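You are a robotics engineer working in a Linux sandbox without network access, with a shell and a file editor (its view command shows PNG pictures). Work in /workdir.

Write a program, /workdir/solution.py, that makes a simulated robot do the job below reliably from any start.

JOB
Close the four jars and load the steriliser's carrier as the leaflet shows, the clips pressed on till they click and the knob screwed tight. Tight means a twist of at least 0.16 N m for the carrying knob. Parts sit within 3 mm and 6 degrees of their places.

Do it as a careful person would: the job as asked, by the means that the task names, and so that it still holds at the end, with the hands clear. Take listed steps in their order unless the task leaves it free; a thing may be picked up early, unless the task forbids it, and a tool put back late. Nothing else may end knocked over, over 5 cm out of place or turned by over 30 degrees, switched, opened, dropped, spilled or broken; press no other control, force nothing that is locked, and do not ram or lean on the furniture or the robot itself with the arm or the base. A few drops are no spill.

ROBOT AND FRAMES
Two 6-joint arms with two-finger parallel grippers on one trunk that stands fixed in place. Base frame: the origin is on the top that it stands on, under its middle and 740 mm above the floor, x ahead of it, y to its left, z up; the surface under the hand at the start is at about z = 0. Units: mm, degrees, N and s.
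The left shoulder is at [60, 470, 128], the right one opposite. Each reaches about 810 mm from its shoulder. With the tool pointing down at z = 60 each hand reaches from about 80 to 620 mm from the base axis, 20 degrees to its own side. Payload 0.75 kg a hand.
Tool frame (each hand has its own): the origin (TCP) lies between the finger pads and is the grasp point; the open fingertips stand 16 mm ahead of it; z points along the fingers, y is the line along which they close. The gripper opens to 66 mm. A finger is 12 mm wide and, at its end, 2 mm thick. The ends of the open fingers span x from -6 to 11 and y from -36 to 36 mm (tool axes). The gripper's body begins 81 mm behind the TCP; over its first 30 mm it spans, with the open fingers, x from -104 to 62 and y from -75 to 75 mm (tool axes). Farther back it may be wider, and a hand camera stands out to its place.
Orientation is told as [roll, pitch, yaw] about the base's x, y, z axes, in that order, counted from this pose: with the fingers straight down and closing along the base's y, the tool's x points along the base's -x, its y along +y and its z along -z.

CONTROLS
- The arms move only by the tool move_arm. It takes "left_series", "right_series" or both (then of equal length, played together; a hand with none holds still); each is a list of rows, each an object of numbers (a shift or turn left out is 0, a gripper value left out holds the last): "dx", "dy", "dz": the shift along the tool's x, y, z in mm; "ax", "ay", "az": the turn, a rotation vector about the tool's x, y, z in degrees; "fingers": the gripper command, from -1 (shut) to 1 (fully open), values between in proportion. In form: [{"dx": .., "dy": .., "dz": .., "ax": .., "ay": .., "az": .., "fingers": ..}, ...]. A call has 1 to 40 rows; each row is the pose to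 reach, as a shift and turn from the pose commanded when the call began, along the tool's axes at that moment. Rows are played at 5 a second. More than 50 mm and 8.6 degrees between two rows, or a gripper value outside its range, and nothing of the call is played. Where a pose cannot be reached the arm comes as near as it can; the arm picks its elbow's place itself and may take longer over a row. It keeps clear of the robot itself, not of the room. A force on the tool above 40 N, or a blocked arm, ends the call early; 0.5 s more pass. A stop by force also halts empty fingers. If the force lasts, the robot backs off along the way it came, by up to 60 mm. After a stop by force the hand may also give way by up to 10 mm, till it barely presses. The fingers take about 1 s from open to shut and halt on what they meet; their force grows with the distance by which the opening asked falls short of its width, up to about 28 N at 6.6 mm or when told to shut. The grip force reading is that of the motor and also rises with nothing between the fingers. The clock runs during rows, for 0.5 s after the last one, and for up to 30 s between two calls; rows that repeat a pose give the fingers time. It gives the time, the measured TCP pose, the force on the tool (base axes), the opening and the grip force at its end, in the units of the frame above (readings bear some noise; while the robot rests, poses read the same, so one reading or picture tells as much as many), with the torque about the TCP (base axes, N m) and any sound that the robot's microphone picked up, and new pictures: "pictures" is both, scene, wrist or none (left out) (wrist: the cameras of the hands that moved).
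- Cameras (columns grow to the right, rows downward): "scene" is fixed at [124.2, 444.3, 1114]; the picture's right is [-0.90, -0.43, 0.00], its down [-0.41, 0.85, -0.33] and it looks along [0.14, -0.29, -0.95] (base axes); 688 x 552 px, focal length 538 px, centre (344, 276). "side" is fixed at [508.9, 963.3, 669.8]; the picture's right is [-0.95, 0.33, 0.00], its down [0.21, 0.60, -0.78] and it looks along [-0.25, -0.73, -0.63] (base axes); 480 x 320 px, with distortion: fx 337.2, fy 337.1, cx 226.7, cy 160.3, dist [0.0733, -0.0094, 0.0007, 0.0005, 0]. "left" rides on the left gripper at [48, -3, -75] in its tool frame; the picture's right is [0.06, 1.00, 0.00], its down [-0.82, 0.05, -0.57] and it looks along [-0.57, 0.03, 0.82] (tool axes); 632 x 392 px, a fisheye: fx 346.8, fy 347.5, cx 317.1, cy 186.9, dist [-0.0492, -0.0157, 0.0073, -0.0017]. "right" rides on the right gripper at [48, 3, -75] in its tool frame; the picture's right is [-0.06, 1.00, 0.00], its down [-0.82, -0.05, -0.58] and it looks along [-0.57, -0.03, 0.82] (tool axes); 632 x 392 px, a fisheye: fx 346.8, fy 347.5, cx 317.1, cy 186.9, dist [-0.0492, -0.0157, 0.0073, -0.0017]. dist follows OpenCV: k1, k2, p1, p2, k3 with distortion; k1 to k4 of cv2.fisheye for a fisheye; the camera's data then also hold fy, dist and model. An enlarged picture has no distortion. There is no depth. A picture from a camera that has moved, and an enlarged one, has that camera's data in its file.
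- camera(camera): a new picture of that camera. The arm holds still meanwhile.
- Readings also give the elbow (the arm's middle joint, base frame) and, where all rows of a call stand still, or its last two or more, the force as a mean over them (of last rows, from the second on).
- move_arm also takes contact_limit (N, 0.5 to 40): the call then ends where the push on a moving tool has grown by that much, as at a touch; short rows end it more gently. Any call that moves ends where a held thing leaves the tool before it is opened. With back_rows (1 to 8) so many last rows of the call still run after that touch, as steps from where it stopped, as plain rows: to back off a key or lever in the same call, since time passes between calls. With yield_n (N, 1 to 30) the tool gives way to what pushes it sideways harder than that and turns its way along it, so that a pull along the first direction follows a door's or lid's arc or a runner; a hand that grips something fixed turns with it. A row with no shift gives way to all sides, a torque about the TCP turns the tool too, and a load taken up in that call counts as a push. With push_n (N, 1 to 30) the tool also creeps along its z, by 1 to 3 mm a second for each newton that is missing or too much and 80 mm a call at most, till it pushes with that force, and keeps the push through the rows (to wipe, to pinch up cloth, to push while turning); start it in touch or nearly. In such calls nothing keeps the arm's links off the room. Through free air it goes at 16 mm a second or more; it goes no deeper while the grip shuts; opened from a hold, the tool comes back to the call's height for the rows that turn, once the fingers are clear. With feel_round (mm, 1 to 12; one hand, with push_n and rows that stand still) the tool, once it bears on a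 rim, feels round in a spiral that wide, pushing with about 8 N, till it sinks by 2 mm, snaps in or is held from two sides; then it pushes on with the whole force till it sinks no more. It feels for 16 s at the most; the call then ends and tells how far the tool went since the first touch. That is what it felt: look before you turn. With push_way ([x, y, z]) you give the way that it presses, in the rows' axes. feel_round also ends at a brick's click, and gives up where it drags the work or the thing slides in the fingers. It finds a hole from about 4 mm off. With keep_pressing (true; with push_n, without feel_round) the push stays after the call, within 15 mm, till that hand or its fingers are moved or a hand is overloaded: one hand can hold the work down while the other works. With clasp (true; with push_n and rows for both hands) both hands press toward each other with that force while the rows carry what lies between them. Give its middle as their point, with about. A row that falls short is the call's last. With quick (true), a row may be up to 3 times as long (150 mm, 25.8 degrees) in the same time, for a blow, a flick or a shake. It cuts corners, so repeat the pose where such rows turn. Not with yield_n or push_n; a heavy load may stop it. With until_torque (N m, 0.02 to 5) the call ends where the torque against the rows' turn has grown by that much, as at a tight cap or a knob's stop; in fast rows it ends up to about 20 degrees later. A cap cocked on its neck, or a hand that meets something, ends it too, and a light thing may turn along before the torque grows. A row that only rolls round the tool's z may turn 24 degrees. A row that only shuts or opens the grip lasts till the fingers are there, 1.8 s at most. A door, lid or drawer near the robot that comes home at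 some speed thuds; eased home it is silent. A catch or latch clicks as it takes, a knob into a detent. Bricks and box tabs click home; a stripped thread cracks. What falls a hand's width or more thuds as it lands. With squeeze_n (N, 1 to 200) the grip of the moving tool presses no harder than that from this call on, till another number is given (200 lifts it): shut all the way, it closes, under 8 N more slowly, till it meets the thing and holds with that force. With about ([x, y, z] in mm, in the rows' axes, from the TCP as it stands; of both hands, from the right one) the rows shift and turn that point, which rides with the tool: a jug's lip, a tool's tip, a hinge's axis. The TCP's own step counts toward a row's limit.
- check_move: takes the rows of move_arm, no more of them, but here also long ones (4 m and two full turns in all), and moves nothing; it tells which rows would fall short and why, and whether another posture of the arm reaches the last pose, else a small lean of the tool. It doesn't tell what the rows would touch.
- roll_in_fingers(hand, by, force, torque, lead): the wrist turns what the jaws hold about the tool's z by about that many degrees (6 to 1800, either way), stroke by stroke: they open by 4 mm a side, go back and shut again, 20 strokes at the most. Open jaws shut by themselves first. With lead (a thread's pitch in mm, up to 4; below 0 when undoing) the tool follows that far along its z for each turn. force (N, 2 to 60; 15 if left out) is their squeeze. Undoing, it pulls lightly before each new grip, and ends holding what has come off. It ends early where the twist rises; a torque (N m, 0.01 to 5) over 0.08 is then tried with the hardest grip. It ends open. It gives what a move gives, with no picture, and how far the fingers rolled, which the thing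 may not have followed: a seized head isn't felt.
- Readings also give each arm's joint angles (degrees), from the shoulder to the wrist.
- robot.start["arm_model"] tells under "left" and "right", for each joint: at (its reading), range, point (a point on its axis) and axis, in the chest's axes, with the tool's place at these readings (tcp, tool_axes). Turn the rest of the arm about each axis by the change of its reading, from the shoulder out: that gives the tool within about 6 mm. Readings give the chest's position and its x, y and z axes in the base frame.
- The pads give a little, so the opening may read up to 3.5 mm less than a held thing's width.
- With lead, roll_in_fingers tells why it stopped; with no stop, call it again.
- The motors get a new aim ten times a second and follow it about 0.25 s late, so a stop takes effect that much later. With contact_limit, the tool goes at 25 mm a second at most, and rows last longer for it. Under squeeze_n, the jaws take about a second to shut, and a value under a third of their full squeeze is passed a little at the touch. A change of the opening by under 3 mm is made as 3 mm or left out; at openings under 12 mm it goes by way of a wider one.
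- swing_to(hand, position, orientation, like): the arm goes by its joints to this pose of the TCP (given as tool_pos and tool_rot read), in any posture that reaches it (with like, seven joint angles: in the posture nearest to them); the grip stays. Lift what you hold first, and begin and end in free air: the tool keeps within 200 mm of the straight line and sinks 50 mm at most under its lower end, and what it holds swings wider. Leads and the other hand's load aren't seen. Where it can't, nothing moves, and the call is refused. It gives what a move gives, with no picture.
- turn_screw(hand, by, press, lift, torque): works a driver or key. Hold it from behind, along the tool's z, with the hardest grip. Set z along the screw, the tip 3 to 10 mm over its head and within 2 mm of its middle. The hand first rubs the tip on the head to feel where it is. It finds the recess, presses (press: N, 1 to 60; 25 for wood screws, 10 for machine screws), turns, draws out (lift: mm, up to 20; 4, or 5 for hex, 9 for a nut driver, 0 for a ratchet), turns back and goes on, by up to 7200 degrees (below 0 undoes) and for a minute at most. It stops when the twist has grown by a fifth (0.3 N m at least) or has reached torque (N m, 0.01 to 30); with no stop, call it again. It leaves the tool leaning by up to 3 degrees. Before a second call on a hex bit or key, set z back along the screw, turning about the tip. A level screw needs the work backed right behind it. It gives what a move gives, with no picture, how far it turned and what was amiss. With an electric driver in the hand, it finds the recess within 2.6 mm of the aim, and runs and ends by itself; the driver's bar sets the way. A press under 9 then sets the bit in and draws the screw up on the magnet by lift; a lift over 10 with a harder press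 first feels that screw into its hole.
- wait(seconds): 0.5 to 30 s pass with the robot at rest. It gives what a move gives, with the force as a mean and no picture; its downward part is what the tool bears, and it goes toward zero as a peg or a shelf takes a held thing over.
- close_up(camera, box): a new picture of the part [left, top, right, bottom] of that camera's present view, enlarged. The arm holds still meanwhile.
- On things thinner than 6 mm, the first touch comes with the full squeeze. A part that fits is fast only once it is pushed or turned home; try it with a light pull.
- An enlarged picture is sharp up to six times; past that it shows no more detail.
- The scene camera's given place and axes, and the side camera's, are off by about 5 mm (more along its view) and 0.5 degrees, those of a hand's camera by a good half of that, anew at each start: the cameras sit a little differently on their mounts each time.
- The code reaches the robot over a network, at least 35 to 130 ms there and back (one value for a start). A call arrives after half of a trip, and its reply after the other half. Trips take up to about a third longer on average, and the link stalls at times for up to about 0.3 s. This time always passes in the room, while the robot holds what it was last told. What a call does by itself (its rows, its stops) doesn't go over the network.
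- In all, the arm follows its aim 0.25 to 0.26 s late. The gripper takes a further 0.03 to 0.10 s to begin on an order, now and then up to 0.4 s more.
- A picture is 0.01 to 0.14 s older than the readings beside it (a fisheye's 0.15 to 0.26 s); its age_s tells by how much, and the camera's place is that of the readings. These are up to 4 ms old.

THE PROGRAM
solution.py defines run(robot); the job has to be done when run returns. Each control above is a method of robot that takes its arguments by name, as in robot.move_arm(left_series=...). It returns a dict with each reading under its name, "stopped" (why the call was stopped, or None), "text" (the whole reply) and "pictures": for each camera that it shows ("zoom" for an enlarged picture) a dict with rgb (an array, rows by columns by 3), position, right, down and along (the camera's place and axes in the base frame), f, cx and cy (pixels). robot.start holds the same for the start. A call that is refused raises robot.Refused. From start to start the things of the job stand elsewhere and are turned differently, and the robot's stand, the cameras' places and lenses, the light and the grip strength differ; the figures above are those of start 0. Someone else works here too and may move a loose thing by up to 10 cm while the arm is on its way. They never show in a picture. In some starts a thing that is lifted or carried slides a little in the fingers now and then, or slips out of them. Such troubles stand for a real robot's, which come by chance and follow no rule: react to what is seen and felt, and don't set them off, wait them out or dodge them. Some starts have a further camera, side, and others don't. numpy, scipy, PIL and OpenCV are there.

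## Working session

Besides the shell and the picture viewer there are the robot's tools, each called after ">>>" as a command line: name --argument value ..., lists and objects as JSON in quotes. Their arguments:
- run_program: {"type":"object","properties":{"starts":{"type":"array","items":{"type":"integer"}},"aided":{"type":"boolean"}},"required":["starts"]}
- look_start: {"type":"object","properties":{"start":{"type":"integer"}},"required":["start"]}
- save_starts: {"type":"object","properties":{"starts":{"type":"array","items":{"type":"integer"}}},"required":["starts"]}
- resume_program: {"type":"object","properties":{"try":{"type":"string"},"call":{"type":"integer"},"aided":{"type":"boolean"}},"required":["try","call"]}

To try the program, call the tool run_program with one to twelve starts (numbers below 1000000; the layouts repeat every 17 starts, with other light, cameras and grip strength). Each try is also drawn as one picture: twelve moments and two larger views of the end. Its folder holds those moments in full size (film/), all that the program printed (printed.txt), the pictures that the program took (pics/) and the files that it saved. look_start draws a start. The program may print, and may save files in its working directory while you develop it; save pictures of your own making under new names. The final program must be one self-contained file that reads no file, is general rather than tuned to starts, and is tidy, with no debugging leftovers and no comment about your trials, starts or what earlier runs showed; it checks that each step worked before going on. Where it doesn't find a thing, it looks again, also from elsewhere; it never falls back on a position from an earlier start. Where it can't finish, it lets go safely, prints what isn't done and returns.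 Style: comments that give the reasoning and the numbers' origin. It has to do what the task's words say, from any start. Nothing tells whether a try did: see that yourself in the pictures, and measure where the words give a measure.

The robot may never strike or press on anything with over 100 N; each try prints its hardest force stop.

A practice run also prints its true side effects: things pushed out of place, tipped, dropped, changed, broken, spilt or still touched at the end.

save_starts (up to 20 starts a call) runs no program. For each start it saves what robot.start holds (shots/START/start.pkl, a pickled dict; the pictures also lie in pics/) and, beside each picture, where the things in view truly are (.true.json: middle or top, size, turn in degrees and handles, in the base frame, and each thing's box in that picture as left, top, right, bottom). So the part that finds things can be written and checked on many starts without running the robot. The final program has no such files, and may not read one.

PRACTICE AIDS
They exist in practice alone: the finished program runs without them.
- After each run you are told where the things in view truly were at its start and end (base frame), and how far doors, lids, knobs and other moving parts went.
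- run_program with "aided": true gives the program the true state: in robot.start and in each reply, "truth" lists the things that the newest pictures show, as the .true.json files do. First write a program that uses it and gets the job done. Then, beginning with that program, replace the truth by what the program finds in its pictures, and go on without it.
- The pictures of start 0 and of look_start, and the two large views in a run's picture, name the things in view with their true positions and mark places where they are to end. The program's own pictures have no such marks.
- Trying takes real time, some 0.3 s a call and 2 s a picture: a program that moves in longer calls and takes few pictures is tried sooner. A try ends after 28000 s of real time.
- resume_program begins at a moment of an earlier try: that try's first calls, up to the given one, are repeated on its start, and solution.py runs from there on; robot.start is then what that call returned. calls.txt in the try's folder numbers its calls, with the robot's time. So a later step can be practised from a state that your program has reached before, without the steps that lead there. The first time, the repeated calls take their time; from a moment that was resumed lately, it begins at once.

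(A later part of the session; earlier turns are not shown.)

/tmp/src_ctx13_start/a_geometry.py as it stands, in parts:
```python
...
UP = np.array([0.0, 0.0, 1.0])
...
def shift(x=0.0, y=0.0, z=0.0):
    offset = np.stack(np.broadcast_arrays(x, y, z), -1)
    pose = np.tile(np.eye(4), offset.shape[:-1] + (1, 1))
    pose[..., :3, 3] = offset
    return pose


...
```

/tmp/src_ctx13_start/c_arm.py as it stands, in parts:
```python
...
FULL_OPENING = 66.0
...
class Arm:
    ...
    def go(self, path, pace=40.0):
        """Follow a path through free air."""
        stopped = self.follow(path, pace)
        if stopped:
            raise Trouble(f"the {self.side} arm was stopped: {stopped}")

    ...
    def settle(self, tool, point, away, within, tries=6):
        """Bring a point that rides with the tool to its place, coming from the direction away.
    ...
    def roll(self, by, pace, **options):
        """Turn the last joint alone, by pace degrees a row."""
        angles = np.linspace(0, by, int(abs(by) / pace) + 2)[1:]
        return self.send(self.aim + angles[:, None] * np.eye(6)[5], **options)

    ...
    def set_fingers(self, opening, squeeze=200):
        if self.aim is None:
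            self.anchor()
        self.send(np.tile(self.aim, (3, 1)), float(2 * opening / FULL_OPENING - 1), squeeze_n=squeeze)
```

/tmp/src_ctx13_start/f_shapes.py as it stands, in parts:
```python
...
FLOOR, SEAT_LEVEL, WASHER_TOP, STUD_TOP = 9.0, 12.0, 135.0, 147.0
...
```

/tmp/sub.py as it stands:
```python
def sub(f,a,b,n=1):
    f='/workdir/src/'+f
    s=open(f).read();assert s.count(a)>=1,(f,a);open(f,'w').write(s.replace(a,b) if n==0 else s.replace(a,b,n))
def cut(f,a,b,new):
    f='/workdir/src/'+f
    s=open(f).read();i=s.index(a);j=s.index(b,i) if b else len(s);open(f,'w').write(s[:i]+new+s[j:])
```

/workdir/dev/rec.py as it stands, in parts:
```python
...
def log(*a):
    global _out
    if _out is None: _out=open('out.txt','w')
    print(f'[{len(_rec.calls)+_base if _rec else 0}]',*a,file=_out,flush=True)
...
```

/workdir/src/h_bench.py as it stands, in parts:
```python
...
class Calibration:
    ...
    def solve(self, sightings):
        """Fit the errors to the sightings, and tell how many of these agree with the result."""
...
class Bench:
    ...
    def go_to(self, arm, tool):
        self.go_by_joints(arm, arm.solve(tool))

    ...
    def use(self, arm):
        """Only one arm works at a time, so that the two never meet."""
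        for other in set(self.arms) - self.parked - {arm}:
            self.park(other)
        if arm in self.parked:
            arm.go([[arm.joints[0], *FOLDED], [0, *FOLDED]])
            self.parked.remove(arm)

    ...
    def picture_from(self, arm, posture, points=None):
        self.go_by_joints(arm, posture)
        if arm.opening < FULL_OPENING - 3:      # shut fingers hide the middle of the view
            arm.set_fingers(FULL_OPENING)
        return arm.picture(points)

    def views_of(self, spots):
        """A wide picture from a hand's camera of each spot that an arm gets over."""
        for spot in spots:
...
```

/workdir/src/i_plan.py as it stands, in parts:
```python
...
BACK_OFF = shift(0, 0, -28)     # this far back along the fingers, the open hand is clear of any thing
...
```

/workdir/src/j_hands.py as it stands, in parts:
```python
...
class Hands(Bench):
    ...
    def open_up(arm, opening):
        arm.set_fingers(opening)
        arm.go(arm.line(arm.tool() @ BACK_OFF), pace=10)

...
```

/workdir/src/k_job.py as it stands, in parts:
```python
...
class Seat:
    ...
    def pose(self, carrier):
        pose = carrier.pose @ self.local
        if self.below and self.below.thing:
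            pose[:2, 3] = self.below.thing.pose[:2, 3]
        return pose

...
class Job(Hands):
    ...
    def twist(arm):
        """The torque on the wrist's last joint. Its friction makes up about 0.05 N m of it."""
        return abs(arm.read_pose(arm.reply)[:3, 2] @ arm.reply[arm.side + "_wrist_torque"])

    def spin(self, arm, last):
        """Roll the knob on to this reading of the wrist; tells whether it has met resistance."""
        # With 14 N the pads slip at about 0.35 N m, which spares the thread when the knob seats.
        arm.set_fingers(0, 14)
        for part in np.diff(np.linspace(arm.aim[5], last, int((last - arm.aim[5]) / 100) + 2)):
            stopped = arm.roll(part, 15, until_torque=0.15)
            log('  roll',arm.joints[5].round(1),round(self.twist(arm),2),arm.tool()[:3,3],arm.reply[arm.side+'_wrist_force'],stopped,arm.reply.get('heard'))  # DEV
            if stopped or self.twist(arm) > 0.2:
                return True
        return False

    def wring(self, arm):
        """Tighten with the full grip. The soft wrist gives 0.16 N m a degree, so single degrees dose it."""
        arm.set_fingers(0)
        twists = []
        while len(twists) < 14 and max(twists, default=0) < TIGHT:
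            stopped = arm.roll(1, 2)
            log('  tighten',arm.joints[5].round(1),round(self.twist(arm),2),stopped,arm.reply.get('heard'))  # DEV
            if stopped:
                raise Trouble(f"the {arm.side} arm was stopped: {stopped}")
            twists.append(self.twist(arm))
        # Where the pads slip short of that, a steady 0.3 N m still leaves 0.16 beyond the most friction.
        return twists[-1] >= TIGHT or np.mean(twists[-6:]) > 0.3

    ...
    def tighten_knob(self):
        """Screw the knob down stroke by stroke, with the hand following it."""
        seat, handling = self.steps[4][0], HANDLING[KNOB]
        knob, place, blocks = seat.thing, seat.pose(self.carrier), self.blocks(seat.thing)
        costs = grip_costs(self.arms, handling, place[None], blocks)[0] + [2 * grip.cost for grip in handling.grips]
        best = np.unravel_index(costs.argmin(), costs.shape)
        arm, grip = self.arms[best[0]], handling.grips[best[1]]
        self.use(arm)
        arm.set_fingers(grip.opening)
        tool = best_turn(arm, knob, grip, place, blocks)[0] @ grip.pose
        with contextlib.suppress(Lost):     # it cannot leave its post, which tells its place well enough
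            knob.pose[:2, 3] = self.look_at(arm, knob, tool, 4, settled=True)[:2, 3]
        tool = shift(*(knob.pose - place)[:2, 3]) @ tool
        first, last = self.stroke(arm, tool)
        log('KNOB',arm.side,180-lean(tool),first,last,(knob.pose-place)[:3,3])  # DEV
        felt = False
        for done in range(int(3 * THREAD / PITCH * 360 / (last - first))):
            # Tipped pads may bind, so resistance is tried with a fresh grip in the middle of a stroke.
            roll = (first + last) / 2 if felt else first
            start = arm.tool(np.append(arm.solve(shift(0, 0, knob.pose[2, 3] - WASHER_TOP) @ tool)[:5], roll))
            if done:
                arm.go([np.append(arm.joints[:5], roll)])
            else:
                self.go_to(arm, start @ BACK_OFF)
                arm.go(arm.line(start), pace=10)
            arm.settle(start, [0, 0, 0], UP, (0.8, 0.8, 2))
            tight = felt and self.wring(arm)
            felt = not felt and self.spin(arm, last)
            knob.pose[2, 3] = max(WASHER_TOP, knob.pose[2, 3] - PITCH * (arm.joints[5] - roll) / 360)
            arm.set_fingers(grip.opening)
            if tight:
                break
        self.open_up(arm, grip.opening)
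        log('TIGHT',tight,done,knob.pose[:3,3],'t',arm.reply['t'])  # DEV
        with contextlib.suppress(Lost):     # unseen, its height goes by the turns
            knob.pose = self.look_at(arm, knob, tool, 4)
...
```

```bash
cd /workdir && python3 - <<'E'
exec(open('dev/sub.py').read())
cut('k_job.py','    def spin(self','    def wring','''    def spin(self, arm, last, twists):
        """Roll the knob on to this reading of the wrist; tells whether it has met resistance.

        With 14 N the pads slip at about 0.3 N m, which spares the thread when the knob seats. But
        slipping pads creep off the knob, so the roll is slow, and ends at any rise over the twists so far.
        """
        arm.set_fingers(0, 14)
        for part in np.diff(np.linspace(arm.aim[5], last, int((last - arm.aim[5]) / 100) + 2)):
            stopped = arm.roll(part, 8, until_torque=0.15)
            log('  roll',arm.joints[5].round(1),round(self.twist(arm),2),arm.tool()[:3,3],arm.reply[arm.side+'_wrist_force'],stopped,arm.reply.get('heard'))  # DEV
            if stopped or self.twist(arm) > np.median(twists) + 0.08:
                return True
            twists.append(self.twist(arm))
        return False

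''')
sub('k_job.py','''        self.use(arm)
        arm.set_fingers(grip.opening)
        tool = best_turn''','''        self.use(arm)
        arm.set_fingers(FULL_OPENING)
        tool = best_turn''')
sub('k_job.py','        felt = False\n','        felt, twists = False, [0.14]    # the most friction that the wrist shows\n')
cut('k_job.py','            start = arm.tool(np.append','            tight = felt','''            posture = np.append(arm.solve(shift(0, 0, knob.pose[2, 3] - WASHER_TOP) @ tool)[:5], roll)
            if not done:
                self.go_to(arm, arm.tool(posture) @ BACK_OFF)
            arm.go([posture], pace=40 if done else 10)
            arm.settle(arm.tool(posture), [0, 0, 0], UP, (0.8, 0.8, 2))
''')
sub('k_job.py','self.spin(arm, last)','self.spin(arm, last, twists)')
sub('k_job.py','''            arm.set_fingers(grip.opening)
            if tight:
                break
        self.open_up(arm, grip.opening)
''','''            arm.set_fingers(FULL_OPENING)
            if tight:
                break
        self.open_up(arm, FULL_OPENING)
''')
E
sed -n '/def tighten_knob/,/def attempt/p' src/k_job.py | grep -v DEV; ./mk.sh
```

```text
    def tighten_knob(self):
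        """Screw the knob down stroke by stroke, with the hand following it."""
        seat, handling = self.steps[4][0], HANDLING[KNOB]
        knob, place, blocks = seat.thing, seat.pose(self.carrier), self.blocks(seat.thing)
        costs = grip_costs(self.arms, handling, place[None], blocks)[0] + [2 * grip.cost for grip in handling.grips]
        best = np.unravel_index(costs.argmin(), costs.shape)
        arm, grip = self.arms[best[0]], handling.grips[best[1]]
        self.use(arm)
        arm.set_fingers(FULL_OPENING)
        tool = best_turn(arm, knob, grip, place, blocks)[0] @ grip.pose
        with contextlib.suppress(Lost):     # it cannot leave its post, which tells its place well enough
            knob.pose[:2, 3] = self.look_at(arm, knob, tool, 4, settled=True)[:2, 3]
        tool = shift(*(knob.pose - place)[:2, 3]) @ tool
        first, last = self.stroke(arm, tool)
        felt, twists = False, [0.14]    # the most friction that the wrist shows
        for done in range(int(3 * THREAD / PITCH * 360 / (last - first))):
            # Tipped pads may bind, so resistance is tried with a fresh grip in the middle of a stroke.
            roll = (first + last) / 2 if felt else first
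            posture = np.append(arm.solve(shift(0, 0, knob.pose[2, 3] - WASHER_TOP) @ tool)[:5], roll)
            if not done:
                self.go_to(arm, arm.tool(posture) @ BACK_OFF)
            arm.go([posture], pace=40 if done else 10)
            arm.settle(arm.tool(posture), [0, 0, 0], UP, (0.8, 0.8, 2))
            tight = felt and self.wring(arm)
            felt = not felt and self.spin(arm, last, twists)
            knob.pose[2, 3] = max(WASHER_TOP, knob.pose[2, 3] - PITCH * (arm.joints[5] - roll) / 360)
            arm.set_fingers(FULL_OPENING)
            if tight:
                break
        self.open_up(arm, FULL_OPENING)
        with contextlib.suppress(Lost):     # unseen, its height goes by the turns
            knob.pose = self.look_at(arm, knob, tool, 4)
        if not tight or knob.pose[2, 3] > WASHER_TOP + 3.5:
            raise Trouble("the knob does not come tight on its washer")
        self.tight = True

    # ----- the whole job

    def attempt(self, action, tries):
```

>>> run_program --starts '[223,232,235,236,237,238,239,240,241,242,243,244]' --aided true

```text
start 223: the program ran to its end; ended at 1918 s after 1150 calls; force stops 0; side effects: none; picture: runs/038_start223/film.png
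truly, at the start (base frame, mm): jar carrier middle [395.0, -51.0, 74.0], turned -89.0 degrees; cherry jar middle [403.0, 212.0, 41.0], turned -27.0 degrees; rubber seal middle [283.0, -239.0, 18.0], turned -180.0 degrees; glass lid middle [330.0, 115.0, 9.0], turned 75.0 degrees; bean jar middle [203.0, -9.0, 41.0], turned 116.0 degrees; rubber seal middle [284.0, -323.0, 18.0], turned -180.0 degrees; glass lid middle [172.0, 246.0, 9.0], turned -145.0 degrees; mirabelle jar middle [400.0, 389.0, 41.0], turned -34.0 degrees; rubber seal middle [284.0, -407.0, 18.0], turned -180.0 degrees; glass lid middle [527.0, 275.0, 9.0], turned -50.0 degrees; damson jar middle [267.0, 240.0, 41.0], turned 66.0 degrees; rubber seal middle [285.0, -491.0, 18.0], turned -180.0 degrees; glass lid middle [208.0, 424.0, 9.0], turned 13.0 degrees; preserving thermometer middle [509.0, -226.0, 98.0], turned -105.0 degrees; spring clip middle [581.0, -42.0, 7.0], turned -123.0 degrees; spring clip middle [387.0, -320.0, 7.0], turned 153.0 degrees
truly, at the end (base frame, mm): jar carrier middle [375.0, -72.0, 74.0], turned -86.0 degrees; cherry jar middle [417.0, -22.0, 53.0], turned -171.0 degrees; rubber seal middle [427.0, -119.0, 92.0], turned -42.0 degrees; glass lid middle [423.0, -115.0, 95.0], turned 81.0 degrees; bean jar middle [424.0, -115.0, 53.0], turned 148.0 degrees; rubber seal middle [336.0, -116.0, 92.0], turned 50.0 degrees; glass lid middle [417.0, -23.0, 95.0], turned 8.0 degrees; mirabelle jar middle [324.0, -29.0, 53.0], turned -26.0 degrees; rubber seal middle [328.0, -32.0, 92.0], turned -38.0 degrees; glass lid middle [324.0, -29.0, 95.0], turned -120.0 degrees; damson jar middle [332.0, -121.0, 53.0], turned -76.0 degrees; rubber seal middle [420.0, -19.0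, 92.0], turned 51.0 degrees; glass lid middle [333.0, -121.0, 95.0], turned -178.0 degrees; preserving thermometer middle [463.0, -65.0, 104.0], turned -111.0 degrees; spring clip middle [424.0, -115.0, 99.0], turned -87.0 degrees; spring clip middle [417.0, -22.0, 99.0], turned -83.0 degrees
Trouble: the right arm was stopped: stopped in row 9 (right hand): the held thing left the tool; the commanded pose is now the measured one
Trouble: the carrier is not where it was
Trouble: the thermometer is not where it was
The jars are closed and the carrier is loaded.

start 232: the program ran to its end; ended at 1657 s after 1032 calls; force stops 9, the hardest at 40 N; side effects: carrier knob is still touched; picture: runs/038_start232/film.png
truly, at the start (base frame, mm): jar carrier middle [390.0, -50.0, 74.0], turned -90.0 degrees; cherry jar middle [284.0, 204.0, 41.0], turned 57.0 degrees; rubber seal middle [195.0, -242.0, 18.0], turned -169.0 degrees; glass lid middle [187.0, -109.0, 9.0], turned 163.0 degrees; bean jar middle [325.0, 102.0, 41.0], turned -92.0 degrees; rubber seal middle [211.0, -325.0, 18.0], turned -169.0 degrees; glass lid middle [351.0, 435.0, 9.0], turned -137.0 degrees; mirabelle jar middle [207.0, 348.0, 41.0], turned -136.0 degrees; rubber seal middle [227.0, -407.0, 18.0], turned -169.0 degrees; glass lid middle [428.0, 152.0, 9.0], turned -131.0 degrees; damson jar middle [446.0, 255.0, 41.0], turned 152.0 degrees; rubber seal middle [243.0, -490.0, 18.0], turned -169.0 degrees; glass lid middle [159.0, 46.0, 9.0], turned 54.0 degrees; preserving thermometer middle [581.0, -211.0, 98.0], turned -120.0 degrees; spring clip middle [627.0, -89.0, 7.0], turned 13.0 degrees; spring clip middle [615.0, -319.0, 7.0], turned -162.0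 degrees
truly, at the end (base frame, mm): jar carrier middle [537.0, -230.0, 74.0], turned 171.0 degrees; cherry jar middle [575.0, -283.0, 53.0], turned 95.0 degrees; rubber seal middle [500.0, -182.0, 92.0], turned -56.0 degrees; glass lid middle [483.0, -269.0, 95.0], turned -48.0 degrees; bean jar middle [483.0, -269.0, 53.0], turned -151.0 degrees; rubber seal middle [478.0, -272.0, 92.0], turned -142.0 degrees; glass lid middle [574.0, -283.0, 96.0], turned -129.0 degrees; mirabelle jar middle [590.0, -192.0, 53.0], turned 114.0 degrees; rubber seal middle [578.0, -288.0, 92.0], turned -50.0 degrees; glass lid middle [589.0, -192.0, 96.0], turned 161.0 degrees; damson jar middle [497.0, -177.0, 53.0], turned -179.0 degrees; rubber seal middle [585.0, -194.0, 92.0], turned -146.0 degrees; glass lid middle [498.0, -177.0, 95.0], turned -82.0 degrees; preserving thermometer middle [687.0, -302.0, 98.0], turned -118.0 degrees; spring clip middle [483.0, -269.0, 99.0], turned 173.0 degrees; spring clip middle [497.0, -178.0, 99.0], turned -9.0 degrees
Trouble: the lid is not held as it should be
Trouble: the lid is not where it was
Trouble: the right arm was stopped: stopped in row 6 (right hand): the force on the tool passed its limit at 40 N (the readings are from after the stop); the commanded pose is now the measured one
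Trouble: the right arm was stopped: stopped in row 14 (right hand): the force on the tool passed its limit at 40 N (the readings are from after the stop); the commanded pose is now the measured one
Trouble: the right arm was stopped: stopped in row 4 (right hand): the force on the tool passed its limit at 40 N (the readings are from after the stop); the commanded pose is now the measured one
Trouble: the right arm is held up
Trouble: the thermometer is not where it was
Trouble: the right arm was stopped: stopped in row 17 (right hand): the force on the tool passed its limit at 40 N (the readings are from after the stop); the commanded pose is now the measured one
Trouble: the right arm was stopped: stopped in row 4 (right hand): the force on the tool passed its limit at 40 N (the readings are from after the stop); the commanded pose is now the measured one
Trouble: the right arm was stopped: stopped in row 3 (right hand): the force on the tool passed its limit at 40 N (the readings are from after the stop); the commanded pose is now the measured one
Trouble: the right arm was stopped: stopped in row 3 (right hand): the force on the tool passed its limit at 40 N (the readings are from after the stop); the commanded pose is now the measured one
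Trouble: the right arm was stopped: stopped in row 3 (right hand): the force on the tool passed its limit at 40 N (the readings are from after the stop); the commanded pose is now the measured one
Gave up: the right arm was stopped: stopped in row 3 (right hand): the force on the tool passed its limit at 40 N (the readings are from after the stop); the commanded pose is now the measured one
Gave up: the right arm was stopped: stopped in row 3 (right hand): the force on the tool passed its limit at 40 N (the readings are from after the stop); the commanded pose is now the measured one
Not done: thermometer not in place (1)

start 235: the program ran to its end; ended at 1808 s after 1140 calls; force stops 3, the hardest at 40 N; side effects: none; picture: runs/038_start235/film.png
truly, at the start (base frame, mm): jar carrier middle [327.0, -4.0, 74.0], turned -93.0 degrees; cherry jar middle [54.0, 149.0, 41.0], turned 1.0 degrees; rubber seal middle [240.0, -174.0, 18.0], turned -180.0 degrees; glass lid middle [433.0, 244.0, 9.0], turned -58.0 degrees; bean jar middle [344.0, 197.0, 41.0], turned -10.0 degrees; rubber seal middle [240.0, -258.0, 18.0], turned -180.0 degrees; glass lid middle [269.0, 406.0, 9.0], turned -175.0 degrees; mirabelle jar middle [467.0, 470.0, 41.0], turned -119.0 degrees; rubber seal middle [240.0, -342.0, 18.0], turned -180.0 degrees; glass lid middle [83.0, 331.0, 9.0], turned -11.0 degrees; damson jar middle [316.0, 320.0, 41.0], turned 19.0 degrees; rubber seal middle [240.0, -426.0, 18.0], turned -180.0 degrees; glass lid middle [255.0, 199.0, 9.0], turned -150.0 degrees; preserving thermometer middle [347.0, -280.0, 98.0], turned -86.0 degrees; spring clip middle [597.0, -32.0, 7.0], turned 8.0 degrees; spring clip middle [73.0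, -163.0, 7.0], turned -157.0 degrees
truly, at the end (base frame, mm): jar carrier middle [310.0, -249.0, 74.0], turned -35.0 degrees; cherry jar middle [300.0, -185.0, 53.0], turned 41.0 degrees; rubber seal middle [374.0, -231.0, 92.0], turned 86.0 degrees; glass lid middle [300.0, -185.0, 95.0], turned -78.0 degrees; bean jar middle [374.0, -237.0, 53.0], turned -58.0 degrees; rubber seal middle [251.0, -258.0, 92.0], turned 10.0 degrees; glass lid middle [321.0, -314.0, 95.0], turned -95.0 degrees; mirabelle jar middle [246.0, -259.0, 53.0], turned -124.0 degrees; rubber seal middle [320.0, -309.0, 92.0], turned 97.0 degrees; glass lid middle [374.0, -237.0, 95.0], turned -15.0 degrees; damson jar middle [321.0, -314.0, 53.0], turned -80.0 degrees; rubber seal middle [299.0, -179.0, 92.0], turned 101.0 degrees; glass lid middle [247.0, -259.0, 95.0], turned -94.0 degrees; preserving thermometer middle [778.0, -386.0, 8.0], turned -3.0 degrees; spring clip middle [374.0, -237.0, 99.0], turned 42.0 degrees; spring clip middle [246.0, -259.0, 99.0], turned 145.0 degrees
Trouble: the right arm was stopped: stopped in row 6 (right hand): the force on the tool passed its limit at 40 N (the readings are from after the stop); the commanded pose is now the measured one
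Trouble: the right arm was stopped: stopped in row 6 (right hand): the force on the tool passed its limit at 40 N (the readings are from after the stop); the commanded pose is now the measured one
Trouble: the right arm was stopped: stopped in row 7 (right hand): the force on the tool passed its limit at 40 N (the readings are from after the stop); the commanded pose is now the measured one
Trouble: the thermometer is not where it was
Trouble: the right arm was stopped: stopped in row 8 (right hand): the held thing left the tool; the commanded pose is now the measured one
Trouble: the thermometer is not where it was
Trouble: the carrier is not where it was
Trouble: the carrier is not where it was
Trouble: the carrier is not where it was
Trouble: the carrier is not where it was
Gave up: the carrier is not where it was
Not done: thermometer not in place (1)

start 236: the program ran to its end; ended at 1933 s after 1138 calls; force stops 2, the hardest at 40 N; side effects: none; picture: runs/038_start236/film.png
truly, at the start (base frame, mm): jar carrier middle [420.0, -49.0, 74.0], turned -91.0 degrees; cherry jar middle [220.0, 66.0, 41.0], turned 126.0 degrees; rubber seal middle [201.0, -246.0, 18.0], turned -164.0 degrees; glass lid middle [313.0, 187.0, 9.0], turned -174.0 degrees; bean jar middle [223.0, -35.0, 41.0], turned 2.0 degrees; rubber seal middle [224.0, -327.0, 18.0], turned -164.0 degrees; glass lid middle [425.0, 517.0, 9.0], turned 27.0 degrees; mirabelle jar middle [216.0, 215.0, 41.0], turned 41.0 degrees; rubber seal middle [247.0, -408.0, 18.0], turned -164.0 degrees; glass lid middle [494.0, 225.0, 9.0], turned 12.0 degrees; damson jar middle [402.0, 307.0, 41.0], turned 91.0 degrees; rubber seal middle [270.0, -489.0, 18.0], turned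 -164.0 degrees; glass lid middle [244.0, 323.0, 9.0], turned -92.0 degrees; preserving thermometer middle [542.0, -304.0, 98.0], turned -96.0 degrees; spring clip middle [574.0, -104.0, 7.0], turned -111.0 degrees; spring clip middle [234.0, -112.0, 7.0], turned 175.0 degrees
truly, at the end (base frame, mm): jar carrier middle [520.0, -300.0, 74.0], turned -176.0 degrees; cherry jar middle [586.0, -328.0, 52.0], turned 157.0 degrees; rubber seal middle [475.0, -262.0, 92.0], turned -43.0 degrees; glass lid middle [478.0, -349.0, 95.0], turned 126.0 degrees; bean jar middle [478.0, -350.0, 53.0], turned -74.0 degrees; rubber seal middle [577.0, -149.0, 34.0], turned 110.0 degrees; glass lid middle [471.0, -257.0, 95.0], turned 46.0 degrees; mirabelle jar middle [577.0, -188.0, 42.0], turned -15.0 degrees; rubber seal middle [606.0, -293.0, 49.0], turned -22.0 degrees; glass lid middle [577.0, -147.0, 29.0], turned 19.0 degrees; damson jar middle [471.0, -258.0, 53.0], turned 121.0 degrees; rubber seal middle [474.0, -352.0, 92.0], turned -136.0 degrees; glass lid middle [601.0, -288.0, 47.0], turned -21.0 degrees; preserving thermometer middle [786.0, -646.0, 8.0], turned 148.0 degrees; spring clip middle [603.0, -285.0, 48.0], turned 153.0 degrees; spring clip middle [577.0, -144.0, 27.0], turned -15.0 degrees
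Trouble: the thermometer is not where it was
Trouble: the right arm was stopped: stopped in row 5 (right hand): the force on the tool passed its limit at 40 N (the readings are from after the stop); the commanded pose is now the measured one
Trouble: the right arm was stopped: stopped in row 4 (right hand): the force on the tool passed its limit at 40 N (the readings are from after the stop); the commanded pose is now the measured one
Trouble: the right arm was stopped: stopped in row 5 (right hand): the held thing left the tool; the commanded pose is now the measured one
Trouble: the right arm is held up
Trouble: the thermometer is not where it was
Trouble: the carrier is not where it was
Trouble: the carrier is not where it was
Trouble: the carrier is not where it was
Trouble: the carrier is not where it was
Gave up: the carrier is not where it was
Not done: thermometer not in place (1)

start 237: the program ran to its end; ended at 1831 s after 1098 calls; force stops 0; side effects: none; picture: runs/038_start237/film.png
truly, at the start (base frame, mm): jar carrier middle [372.0, 24.0, 74.0], turned -74.0 degrees; cherry jar middle [461.0, 507.0, 41.0], turned -172.0 degrees; rubber seal middle [236.0, -193.0, 18.0], turned -178.0 degrees; glass lid middle [142.0, 43.0, 9.0], turned 118.0 degrees; bean jar middle [447.0, 224.0, 41.0], turned 40.0 degrees; rubber seal middle [238.0, -277.0, 18.0], turned -178.0 degrees; glass lid middle [299.0, 252.0, 9.0], turned 12.0 degrees; mirabelle jar middle [152.0, 335.0, 41.0], turned 40.0 degrees; rubber seal middle [240.0, -361.0, 18.0], turned -178.0 degrees; glass lid middle [127.0, 201.0, 9.0], turned -19.0 degrees; damson jar middle [454.0, 400.0, 41.0], turned 60.0 degrees; rubber seal middle [242.0, -445.0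, 18.0], turned -178.0 degrees; glass lid middle [342.0, 365.0, 9.0], turned -32.0 degrees; preserving thermometer middle [576.0, -114.0, 98.0], turned -130.0 degrees; spring clip middle [23.0, -301.0, 7.0], turned -40.0 degrees; spring clip middle [551.0, -239.0, 7.0], turned 67.0 degrees
truly, at the end (base frame, mm): jar carrier middle [370.0, 24.0, 74.0], turned -73.0 degrees; cherry jar middle [402.0, 81.0, 53.0], turned 101.0 degrees; rubber seal middle [342.0, -29.0, 92.0], turned 62.0 degrees; glass lid middle [340.0, -33.0, 95.0], turned 107.0 degrees; bean jar middle [429.0, -7.0, 53.0], turned 171.0 degrees; rubber seal middle [434.0, -10.0, 92.0], turned -27.0 degrees; glass lid middle [402.0, 81.0, 95.0], turned -15.0 degrees; mirabelle jar middle [312.0, 53.0, 53.0], turned 10.0 degrees; rubber seal middle [317.0, 52.0, 92.0], turned -25.0 degrees; glass lid middle [429.0, -7.0, 95.0], turned 116.0 degrees; damson jar middle [339.0, -34.0, 53.0], turned 138.0 degrees; rubber seal middle [405.0, 86.0, 92.0], turned 62.0 degrees; glass lid middle [313.0, 53.0, 95.0], turned -75.0 degrees; preserving thermometer middle [455.0, 49.0, 104.0], turned -130.0 degrees; spring clip middle [312.0, 53.0, 99.0], turned 108.0 degrees; spring clip middle [339.0, -34.0, 99.0], turned 110.0 degrees
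The jars are closed and the carrier is loaded.

start 238: the program ran to its end; ended at 1964 s after 1254 calls; force stops 0; side effects: none; picture: runs/038_start238/film.png
truly, at the start (base frame, mm): jar carrier middle [374.0, 45.0, 74.0], turned -92.0 degrees; cherry jar middle [193.0, 301.0, 41.0], turned -99.0 degrees; rubber seal middle [223.0, -137.0, 18.0], turned 178.0 degrees; glass lid middle [552.0, 182.0, 9.0], turned 3.0 degrees; bean jar middle [488.0, 333.0, 41.0], turned 152.0 degrees; rubber seal middle [220.0, -221.0, 18.0], turned 178.0 degrees; glass lid middle [178.0, 41.0, 9.0], turned 155.0 degrees; mirabelle jar middle [474.0, 588.0, 41.0], turned 169.0 degrees; rubber seal middle [217.0, -305.0, 18.0], turned 178.0 degrees; glass lid middle [425.0, 451.0, 9.0], turned 24.0 degrees; damson jar middle [554.0, 74.0, 41.0], turned 128.0 degrees; rubber seal middle [214.0, -389.0, 18.0], turned 178.0 degrees; glass lid middle [209.0, 419.0, 9.0], turned 134.0 degrees; preserving thermometer middle [573.0, -157.0, 98.0], turned -92.0 degrees; spring clip middle [649.0, -237.0, 7.0], turned 86.0 degrees; spring clip middle [551.0, -19.0, 7.0], turned -44.0 degrees
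truly, at the end (base frame, mm): jar carrier middle [374.0, 46.0, 74.0], turned -92.0 degrees; cherry jar middle [422.0, 91.0, 53.0], turned -33.0 degrees; rubber seal middle [426.0, 94.0, 92.0], turned 44.0 degrees; glass lid middle [327.0, 1.0, 95.0], turned -72.0 degrees; bean jar middle [419.0, -3.0, 53.0], turned -49.0 degrees; rubber seal middle [333.0, 90.0, 92.0], turned -46.0 degrees; glass lid middle [420.0, -4.0, 95.0], turned 92.0 degrees; mirabelle jar middle [330.0, 93.0, 53.0], turned 65.0 degrees; rubber seal middle [422.0, -8.0, 92.0], turned -45.0 degrees; glass lid middle [422.0, 90.0, 95.0], turned 22.0 degrees; damson jar middle [327.0, 1.0, 53.0], turned -16.0 degrees; rubber seal middle [331.0, 4.0, 92.0], turned 44.0 degrees; glass lid middle [330.0, 93.0, 95.0], turned 119.0 degrees; preserving thermometer middle [463.0, 42.0, 104.0], turned -95.0 degrees; spring clip middle [422.0, 91.0, 99.0], turned -92.0 degrees; spring clip middle [330.0, 93.0, 99.0], turned -92.0 degrees
Trouble: the right hand has met something
Trouble: the mirabelle jar is not where it was
Trouble: the damson jar is not held as it should be
Trouble: the clip sits askew
The jars are closed and the carrier is loaded.

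start 239: the program ran to its end; ended at 1781 s after 1104 calls; force stops 0; side effects: none; picture: runs/038_start239/film.png
truly, at the start (base frame, mm): jar carrier middle [189.0, 20.0, 74.0], turned 168.0 degrees; cherry jar middle [491.0, 249.0, 41.0], turned 135.0 degrees; rubber seal middle [246.0, -193.0, 18.0], turned 180.0 degrees; glass lid middle [432.0, 152.0, 9.0], turned 85.0 degrees; bean jar middle [441.0, 21.0, 41.0], turned -140.0 degrees; rubber seal middle [246.0, -277.0, 18.0], turned 180.0 degrees; glass lid middle [45.0, 261.0, 9.0], turned -31.0 degrees; mirabelle jar middle [262.0, 522.0, 41.0], turned -23.0 degrees; rubber seal middle [245.0, -361.0, 18.0], turned 180.0 degrees; glass lid middle [184.0, 273.0, 9.0], turned 97.0 degrees; damson jar middle [480.0, 412.0, 41.0], turned 40.0 degrees; rubber seal middle [245.0, -445.0, 18.0], turned 180.0 degrees; glass lid middle [347.0, 314.0, 9.0], turned -41.0 degrees; preserving thermometer middle [568.0, -118.0, 98.0], turned -87.0 degrees; spring clip middle [77.0, -177.0, 7.0], turned -4.0 degrees; spring clip middle [454.0, -484.0, 7.0], turned 175.0 degrees
truly, at the end (base frame, mm): jar carrier middle [188.0, 20.0, 74.0], turned 168.0 degrees; cherry jar middle [224.0, -36.0, 53.0], turned 92.0 degrees; rubber seal middle [154.0, 71.0, 92.0], turned -56.0 degrees; glass lid middle [152.0, 75.0, 95.0], turned 57.0 degrees; bean jar middle [133.0, -15.0, 53.0], turned -97.0 degrees; rubber seal middle [241.0, 53.0, 92.0], turned -146.0 degrees; glass lid middle [223.0, -36.0, 95.0], turned -15.0 degrees; mirabelle jar middle [244.0, 56.0, 53.0], turned -150.0 degrees; rubber seal middle [226.0, -40.0, 92.0], turned -56.0 degrees; glass lid middle [133.0, -15.0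, 95.0], turned 57.0 degrees; damson jar middle [152.0, 75.0, 53.0], turned -18.0 degrees; rubber seal middle [128.0, -17.0, 92.0], turned -146.0 degrees; glass lid middle [244.0, 56.0, 95.0], turned -112.0 degrees; preserving thermometer middle [171.0, -66.0, 104.0], turned 78.0 degrees; spring clip middle [224.0, -36.0, 99.0], turned -12.0 degrees; spring clip middle [152.0, 75.0, 99.0], turned 168.0 degrees
The jars are closed and the carrier is loaded.

start 240: the program ran to its end; ended at 1723 s after 933 calls; force stops 0; side effects: none; picture: runs/038_start240/film.png
truly, at the start (base frame, mm): jar carrier middle [395.0, -51.0, 74.0], turned -89.0 degrees; cherry jar middle [403.0, 212.0, 41.0], turned -27.0 degrees; rubber seal middle [283.0, -239.0, 18.0], turned -180.0 degrees; glass lid middle [330.0, 116.0, 9.0], turned 75.0 degrees; bean jar middle [203.0, -9.0, 41.0], turned 116.0 degrees; rubber seal middle [284.0, -323.0, 18.0], turned -180.0 degrees; glass lid middle [172.0, 246.0, 9.0], turned -145.0 degrees; mirabelle jar middle [399.0, 389.0, 41.0], turned -34.0 degrees; rubber seal middle [285.0, -407.0, 18.0], turned -180.0 degrees; glass lid middle [527.0, 275.0, 9.0], turned -50.0 degrees; damson jar middle [267.0, 240.0, 41.0], turned 66.0 degrees; rubber seal middle [285.0, -491.0, 18.0], turned -180.0 degrees; glass lid middle [208.0, 424.0, 9.0], turned 13.0 degrees; preserving thermometer middle [509.0, -225.0, 98.0], turned -105.0 degrees; spring clip middle [581.0, -41.0, 7.0], turned -123.0 degrees; spring clip middle [387.0, -320.0, 7.0], turned 153.0 degrees
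truly, at the end (base frame, mm): jar carrier middle [395.0, -51.0, 74.0], turned -89.0 degrees; cherry jar middle [440.0, -4.0, 53.0], turned -168.0 degrees; rubber seal middle [447.0, -100.0, 92.0], turned -43.0 degrees; glass lid middle [330.0, 116.0, 9.0], turned 75.0 degrees; bean jar middle [443.0, -97.0, 53.0], turned 151.0 degrees; rubber seal middle [354.0, -96.0, 92.0], turned 46.0 degrees; glass lid middle [172.0, 246.0, 9.0], turned -145.0 degrees; mirabelle jar middle [316.0, -49.0, 57.0], turned -149.0 degrees; rubber seal middle [443.0, -1.0, 93.0], turned 46.0 degrees; glass lid middle [527.0, 275.0, 9.0], turned -50.0 degrees; damson jar middle [350.0, -100.0, 53.0], turned -85.0 degrees; rubber seal middle [328.0, -65.0, 99.0], turned -63.0 degrees; glass lid middle [208.0, 424.0, 9.0], turned 13.0 degrees; preserving thermometer middle [515.0, -225.0, 98.0], turned -101.0 degrees; spring clip middle [609.0, -105.0, 7.0], turned -121.0 degrees; spring clip middle [544.0, -335.0, 7.0], turned -143.0 degrees
Trouble: the clip is not where it was
Trouble: the seal was missed
Trouble: the seal was missed
Trouble: the seal was missed
Trouble: the seal is not held as it should be
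Trouble: the seal is not held as it should be
Trouble: the seal is not held as it should be
Trouble: the right hand has met something
Trouble: the seal is not where it was
Gave up: no seal is to be found
Not done: seal not in place (1); lid not in place (4); clip not in place (4); knob not in place (1); thermometer not in place (1); knob not tight

start 241: the program ran to its end; ended at 1868 s after 1138 calls; force stops 0; side effects: none; picture: runs/038_start241/film.png
truly, at the start (base frame, mm): jar carrier middle [347.0, 91.0, 74.0], turned -88.0 degrees; cherry jar middle [232.0, 567.0, 41.0], turned 160.0 degrees; rubber seal middle [232.0, -103.0, 18.0], turned 170.0 degrees; glass lid middle [458.0, 374.0, 9.0], turned -13.0 degrees; bean jar middle [138.0, 280.0, 41.0], turned 84.0 degrees; rubber seal middle [218.0, -186.0, 18.0], turned 170.0 degrees; glass lid middle [432.0, 288.0, 9.0], turned -95.0 degrees; mirabelle jar middle [365.0, 589.0, 41.0], turned 24.0 degrees; rubber seal middle [203.0, -269.0, 18.0], turned 170.0 degrees; glass lid middle [309.0, 258.0, 9.0], turned 96.0 degrees; damson jar middle [410.0, 491.0, 41.0], turned 161.0 degrees; rubber seal middle [189.0, -352.0, 18.0], turned 170.0 degrees; glass lid middle [239.0, 391.0, 9.0], turned -2.0 degrees; preserving thermometer middle [491.0, -96.0, 98.0], turned -92.0 degrees; spring clip middle [192.0, 0.0, 7.0], turned -108.0 degrees; spring clip middle [618.0, 0.0, 7.0], turned -87.0 degrees
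truly, at the end (base frame, mm): jar carrier middle [347.0, 91.0, 74.0], turned -88.0 degrees; cherry jar middle [393.0, 140.0, 53.0], turned 31.0 degrees; rubber seal middle [397.0, 143.0, 92.0], turned 46.0 degrees; glass lid middle [298.0, 135.0, 95.0], turned -57.0 degrees; bean jar middle [396.0, 46.0, 53.0], turned 92.0 degrees; rubber seal middle [305.0, 45.0, 92.0], turned 47.0 degrees; glass lid middle [302.0, 42.0, 95.0], turned -150.0 degrees; mirabelle jar middle [299.0, 135.0, 53.0], turned -52.0 degrees; rubber seal middle [401.0, 43.0, 92.0], turned -44.0 degrees; glass lid middle [394.0, 139.0, 95.0], turned 143.0 degrees; damson jar middle [302.0, 42.0, 53.0], turned 79.0 degrees; rubber seal middle [302.0, 132.0, 92.0], turned -43.0 degrees; glass lid middle [397.0, 46.0, 95.0], turned -30.0 degrees; preserving thermometer middle [435.0, 95.0, 104.0], turned 2.0 degrees; spring clip middle [302.0, 42.0, 99.0], turned 91.0 degrees; spring clip middle [393.0, 140.0, 99.0], turned -88.0 degrees
Trouble: the damson jar is not where it was
The jars are closed and the carrier is loaded.

start 242: the program ran to its end; ended at 1934 s after 1236 calls; force stops 0; side effects: none; picture: runs/038_start242/film.png
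truly, at the start (base frame, mm): jar carrier middle [372.0, 97.0, 74.0], turned -96.0 degrees; cherry jar middle [141.0, 320.0, 41.0], turned -96.0 degrees; rubber seal middle [301.0, -118.0, 18.0], turned -179.0 degrees; glass lid middle [186.0, 31.0, 9.0], turned -58.0 degrees; bean jar middle [453.0, 310.0, 41.0], turned -170.0 degrees; rubber seal middle [302.0, -202.0, 18.0], turned -179.0 degrees; glass lid middle [326.0, 317.0, 9.0], turned -81.0 degrees; mirabelle jar middle [471.0, 407.0, 41.0], turned 145.0 degrees; rubber seal middle [303.0, -286.0, 18.0], turned -179.0 degrees; glass lid middle [222.0, 476.0, 9.0], turned -133.0 degrees; damson jar middle [642.0, -10.0, 41.0], turned -17.0 degrees; rubber seal middle [304.0, -370.0, 18.0], turned -179.0 degrees; glass lid middle [350.0, 433.0, 9.0], turned -136.0 degrees; preserving thermometer middle [610.0, -116.0, 98.0], turned -108.0 degrees; spring clip middle [203.0, -296.0, 7.0], turned 111.0 degrees; spring clip middle [493.0, -152.0, 7.0], turned 17.0 degrees
truly, at the end (base frame, mm): jar carrier middle [372.0, 97.0, 74.0], turned -96.0 degrees; cherry jar middle [424.0, 138.0, 53.0], turned -42.0 degrees; rubber seal middle [429.0, 142.0, 92.0], turned 39.0 degrees; glass lid middle [425.0, 138.0, 95.0], turned 12.0 degrees; bean jar middle [414.0, 47.0, 53.0], turned 143.0 degrees; rubber seal middle [417.0, 44.0, 92.0], turned -50.0 degrees; glass lid middle [321.0, 57.0, 95.0], turned -148.0 degrees; mirabelle jar middle [332.0, 148.0, 53.0], turned 118.0 degrees; rubber seal middle [335.0, 144.0, 92.0], turned -51.0 degrees; glass lid middle [414.0, 47.0, 95.0], turned -138.0 degrees; damson jar middle [321.0, 57.0, 53.0], turned 156.0 degrees; rubber seal middle [325.0, 60.0, 92.0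], turned 39.0 degrees; glass lid middle [332.0, 148.0, 95.0], turned -170.0 degrees; preserving thermometer middle [460.0, 88.0, 104.0], turned -74.0 degrees; spring clip middle [332.0, 148.0, 99.0], turned -96.0 degrees; spring clip middle [414.0, 47.0, 99.0], turned -96.0 degrees
Trouble: the left arm was stopped: stopped in row 6 (left hand): the held thing left the tool; the commanded pose is now the measured one
Trouble: the mirabelle jar is not where it was
Trouble: the mirabelle jar is not where it was
Trouble: the clip hangs askew
The jars are closed and the carrier is loaded.

start 243: the program ran to its end; ended at 1967 s after 1233 calls; force stops 0; side effects: none; picture: runs/038_start243/film.png
truly, at the start (base frame, mm): jar carrier middle [368.0, 65.0, 74.0], turned -84.0 degrees; cherry jar middle [150.0, 674.0, 25.0], turned 165.0 degrees; rubber seal middle [280.0, -137.0, 18.0], turned 179.0 degrees; glass lid middle [620.0, 37.0, 9.0], turned 156.0 degrees; bean jar middle [351.0, 425.0, 41.0], turned -17.0 degrees; rubber seal middle [279.0, -221.0, 18.0], turned 179.0 degrees; glass lid middle [319.0, 269.0, 9.0], turned 84.0 degrees; mirabelle jar middle [422.0, 273.0, 41.0], turned -107.0 degrees; rubber seal middle [278.0, -305.0, 18.0], turned 179.0 degrees; glass lid middle [462.0, 365.0, 9.0], turned 61.0 degrees; damson jar middle [222.0, 353.0, 41.0], turned -132.0 degrees; rubber seal middle [276.0, -389.0, 18.0], turned 179.0 degrees; glass lid middle [461.0, 597.0, 9.0], turned -166.0 degrees; preserving thermometer middle [548.0, -176.0, 98.0], turned -104.0 degrees; spring clip middle [605.0, -65.0, 7.0], turned 58.0 degrees; spring clip middle [412.0, -146.0, 7.0], turned -123.0 degrees
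truly, at the end (base frame, mm): jar carrier middle [368.0, 65.0, 74.0], turned -84.0 degrees; cherry jar middle [410.0, 116.0, 53.0], turned 12.0 degrees; rubber seal middle [414.0, 120.0, 92.0], turned 51.0 degrees; glass lid middle [420.0, 22.0, 95.0], turned 70.0 degrees; bean jar middle [420.0, 23.0, 53.0], turned -137.0 degrees; rubber seal middle [319.0, 103.0, 92.0], turned -39.0 degrees; glass lid middle [315.0, 106.0, 95.0], turned 59.0 degrees; mirabelle jar middle [316.0, 106.0, 53.0], turned -135.0 degrees; rubber seal middle [331.0, 17.0, 92.0], turned 52.0 degrees; glass lid middle [411.0, 116.0, 95.0], turned 82.0 degrees; damson jar middle [327.0, 13.0, 53.0], turned 156.0 degrees; rubber seal middle [424.0, 20.0, 92.0], turned -39.0 degrees; glass lid middle [328.0, 12.0, 95.0], turned 92.0 degrees; preserving thermometer middle [456.0, 74.0, 104.0], turned 7.0 degrees; spring clip middle [316.0, 106.0, 99.0], turned 95.0 degrees; spring clip middle [327.0, 13.0, 99.0], turned 96.0 degrees
The jars are closed and the carrier is loaded.

start 244: the program ran to its end; ended at 1821 s after 1165 calls; force stops 0; side effects: none; picture: runs/038_start244/film.png
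truly, at the start (base frame, mm): jar carrier middle [345.0, 53.0, 74.0], turned -91.0 degrees; cherry jar middle [299.0, 354.0, 41.0], turned -152.0 degrees; rubber seal middle [213.0, -152.0, 18.0], turned 179.0 degrees; glass lid middle [371.0, 255.0, 9.0], turned -108.0 degrees; bean jar middle [549.0, 52.0, 41.0], turned -37.0 degrees; rubber seal middle [211.0, -235.0, 18.0], turned 179.0 degrees; glass lid middle [56.0, 232.0, 9.0], turned 67.0 degrees; mirabelle jar middle [440.0, 543.0, 41.0], turned 118.0 degrees; rubber seal middle [209.0, -319.0, 18.0], turned 179.0 degrees; glass lid middle [397.0, 444.0, 9.0], turned 46.0 degrees; damson jar middle [174.0, 166.0, 41.0], turned 165.0 degrees; rubber seal middle [207.0, -403.0, 18.0], turned 179.0 degrees; glass lid middle [302.0, 503.0, 9.0], turned -166.0 degrees; preserving thermometer middle [591.0, -75.0, 98.0], turned -104.0 degrees; spring clip middle [165.0, -36.0, 7.0], turned 128.0 degrees; spring clip middle [378.0, -176.0, 7.0], turned 5.0 degrees
truly, at the end (base frame, mm): jar carrier middle [343.0, 53.0, 74.0], turned -90.0 degrees; cherry jar middle [388.0, 99.0, 53.0], turned -119.0 degrees; rubber seal middle [392.0, 102.0, 92.0], turned 48.0 degrees; glass lid middle [389.0, 99.0, 95.0], turned -77.0 degrees; bean jar middle [390.0, 6.0, 53.0], turned -11.0 degrees; rubber seal middle [300.0, 97.0, 92.0], turned -44.0 degrees; glass lid middle [297.0, 5.0, 95.0], turned 68.0 degrees; mirabelle jar middle [296.0, 100.0, 53.0], turned 62.0 degrees; rubber seal middle [393.0, 2.0, 92.0], turned -44.0 degrees; glass lid middle [297.0, 100.0, 95.0], turned 1.0 degrees; damson jar middle [297.0, 5.0, 53.0], turned 125.0 degrees; rubber seal middle [301.0, 9.0, 92.0], turned 43.0 degrees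; glass lid middle [390.0, 6.0, 95.0], turned 13.0 degrees; preserving thermometer middle [430.0, 53.0, 104.0], turned -76.0 degrees; spring clip middle [388.0, 99.0, 99.0], turned -89.0 degrees; spring clip middle [390.0, 6.0, 99.0], turned 90.0 degrees
Trouble: the clip is not held as it should be
Trouble: the thermometer sits askew
The jars are closed and the carrier is loaded.
```

```bash
cd /workdir && ls runs | tail -12 | tr '\n' ' '; echo; for s in 232 235 236 223; do echo "== $s"; n=$(grep -n "TIGHT \[" runs/038_start$s/out.txt | head -1 | cut -d: -f1); tail -n +$n runs/038_start$s/out.txt | grep -v "settle\|truth" | head -14 | cut -c1-190; done
```

```text
038_start223 038_start232 038_start235 038_start236 038_start237 038_start238 038_start239 038_start240 038_start241 038_start242 038_start243 038_start244 
== 232
[1003] TIGHT [387.56 -42.45 135.73]
[1003] plan [('right', 3, 45, [476.0, -43.0])] 2.0
[1005] TROUBLE the right arm was stopped: stopped in row 6 (right hand): the force on the tool passed its limit at 40 N (the readings are from after the stop); the commanded pose is now the 
[1005] plan [('right', 3, 45, [476.0, -43.0])] 2.4
[1008] TROUBLE the right arm was stopped: stopped in row 14 (right hand): the force on the tool passed its limit at 40 N (the readings are from after the stop); the commanded pose is now the
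[1008] plan [('right', 5, 60, [476.0, -43.0])] 2.43
[1011] TROUBLE the right arm was stopped: stopped in row 4 (right hand): the force on the tool passed its limit at 40 N (the readings are from after the stop); the commanded pose is now the 
[1011] plan [('right', 4, 45, [476.0, -43.0])] 2.52
[1014] SURPRISE [-4.29 -1.22 -0.44 -2.68  0.24 -3.07] [ 48.54  31.37  66.57 -44.56  71.11 -92.39]
[1015] TROUBLE the right arm is held up ['  File "solution.py", line 496, in follow', '    ~~~~~~~~~~^^^^^^^^^^^^^^^^^^^^^^^^^^^^^^^^^^^^^^^^^', '    raise Trouble(f"the {self.side} arm is h
[1015] plan [('right', 9, 45, [476.0, -43.0])] 2.59
[1017] SURPRISE [-0.93 -1.5  -1.44  2.7  -0.08 -1.11] [  11.67   23.52   77.64   39.23   66.09 -164.44]
[1019] measure thermometer moved [ 6.43 15.22  0.47  0.73  0.16 -0.15] score 0.34 seen 1.00
[1021] measure thermometer moved [ 7.5  29.86  2.89 -0.84 -0.4  -0.11] score 0.39 seen 1.00
== 235
[1034] TIGHT [324.85   5.67 135.79]
[1034] plan [('right', 3, 45, [414.0, 1.0])] 1.96
[1036] TROUBLE the right arm was stopped: stopped in row 6 (right hand): the force on the tool passed its limit at 40 N (the readings are from after the stop); the commanded pose is now the 
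[1036] plan [('right', 3, 45, [414.0, 1.0])] 2.36
[1039] TROUBLE the right arm was stopped: stopped in row 6 (right hand): the force on the tool passed its limit at 40 N (the readings are from after the stop); the commanded pose is now the 
[1039] plan [('right', 5, 60, [414.0, 1.0])] 2.41
[1042] TROUBLE the right arm was stopped: stopped in row 7 (right hand): the force on the tool passed its limit at 40 N (the readings are from after the stop); the commanded pose is now the 
[1042] plan [('right', 4, 45, [414.0, 1.0])] 2.48
[1045] SURPRISE [-0.78 -2.29 -0.76 -2.65  1.09  0.36] [ 61.18   3.35 109.   -38.51  86.82 -66.19]
[1047] measure thermometer moved [  2.8  -14.79   0.14  -0.17  -0.28  -0.04] score 0.37 seen 0.71
[1049] measure thermometer moved [-31.15   6.76  -3.1   -0.61  -0.28  -0.03] score 0.38 seen 0.80
[1049] TROUBLE the thermometer is not where it was ['  File "solution.py", line 2067, in look_at', '           ~~~~~~~~~~~~^^^^^^^^^^^^^^^^^^^^^^^^^^^^^', '    raise Lost(thing)']
[1049] look_around [ 346.04 -271.52    0.  ] ['thermometer']
[1050] TROUBLE the right arm was stopped: stopped in row 8 (right hand): the held thing left the tool; the commanded pose is now the measured one ['  File "solution.py", line 1418, in go_by_
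== 236
[1013] TIGHT [420.93 -47.87 135.11]
[1013] plan [('right', 3, 45, [509.0, -50.0])] 1.99
[1016] SURPRISE [-1.22 -0.99 -0.17  3.41  0.2   3.39] [ 6.66 27.92 67.92 41.41 83.72 85.2 ]
[1018] measure thermometer moved [-9.53 -4.84  1.76  0.21 -0.51 -0.03] score 0.35 seen 0.96
[1020] measure thermometer moved [-11.52  -6.84   1.02  -0.2    0.59   0.01] score 0.30 seen 1.00
[1020] TROUBLE the thermometer is not where it was ['  File "solution.py", line 2067, in look_at', '           ~~~~~~~~~~~~^^^^^^^^^^^^^^^^^^^^^^^^^^^^^', '    raise Lost(thing)']
[1020] look_around [ 542.18 -302.7     0.  ] ['thermometer']
[1021] TROUBLE the right arm was stopped: stopped in row 5 (right hand): the force on the tool passed its limit at 40 N (the readings are from after the stop); the commanded pose is now the 
[1023] TROUBLE the right arm was stopped: stopped in row 4 (right hand): the force on the tool passed its limit at 40 N (the readings are from after the stop); the commanded pose is now the 
[1025] TROUBLE the right arm was stopped: stopped in row 5 (right hand): the held thing left the tool; the commanded pose is now the measured one ['  File "solution.py", line 1418, in go_by_
[1042]   found thermometer ['[ 536. -435.   98.] 0.98/0.97', '[ 546. -444.    8.] 1.00/0.54']
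[1049] SURPRISE [ 2.84  2.69  0.59 -4.03  0.52  3.06] [-26.96  36.18  61.84  52.66 103.44  56.95]
[1050] TROUBLE the right arm is held up ['  File "solution.py", line 496, in follow', '    ~~~~~~~~~~^^^^^^^^^^^^^^^^^^^^^^^^^^^^^^^^^^^^^^^^^', '    raise Trouble(f"the {self.side} arm is h
[1065]   found thermometer ['[ 551. -458.    9.] 1.00/0.58', '[ 531. -455.   98.] 0.96/0.53']
== 223
[1034] TIGHT [393.05 -39.05 135.74]
[1034] plan [('right', 3, 45, [482.0, -37.0])] 1.98
[1036] TROUBLE the right arm was stopped: stopped in row 9 (right hand): the held thing left the tool; the commanded pose is now the measured one ['  File "solution.py", line 1418, in go_by_
[1036] plan [('right', 3, 45, [482.0, -37.0])] 2.38
[1042] measure thermometer moved [ 1.27 -1.04  0.64 -0.31 -0.2  -0.23] score 0.94 seen 1.00
[1047] measure thermometer moved [-0.53  0.05 -0.15  0.07  0.07 -2.26] score 0.95 seen 1.00
[1048]   in 8 [-0.35  0.99  0.71]
[1049]   in 0 [-0.01  0.26 -0.3 ]
[1050] gripped 12.7 28.0 skew 0
[1051]   lift [-0.5  -0.66  0.5 ]
[1053] in hand thermometer [ 0.51 -0.33  0.49 -0.01  0.4   0.26] score 0.85 0.82 seen 0.64 open 12.7 slide [-0.03 -0.04 -0.91  0.15  0.38  0.11] 
[1056] measure carrier moved [ 0.25  0.41 -0.    0.    0.02  1.02] score 0.26 seen 0.15
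[1058] measure carrier moved [-10.59  -2.89   0.01  -0.03   0.03   1.25] score 0.47 seen 0.16
[1058] TROUBLE the carrier is not where it was ['  File "solution.py", line 2067, in look_at', '           ~~~~~~~~~~~~^^^^^^^^^^^^^^^^^^^^^^^^^^^^^', '    raise Lost(thing)']
```

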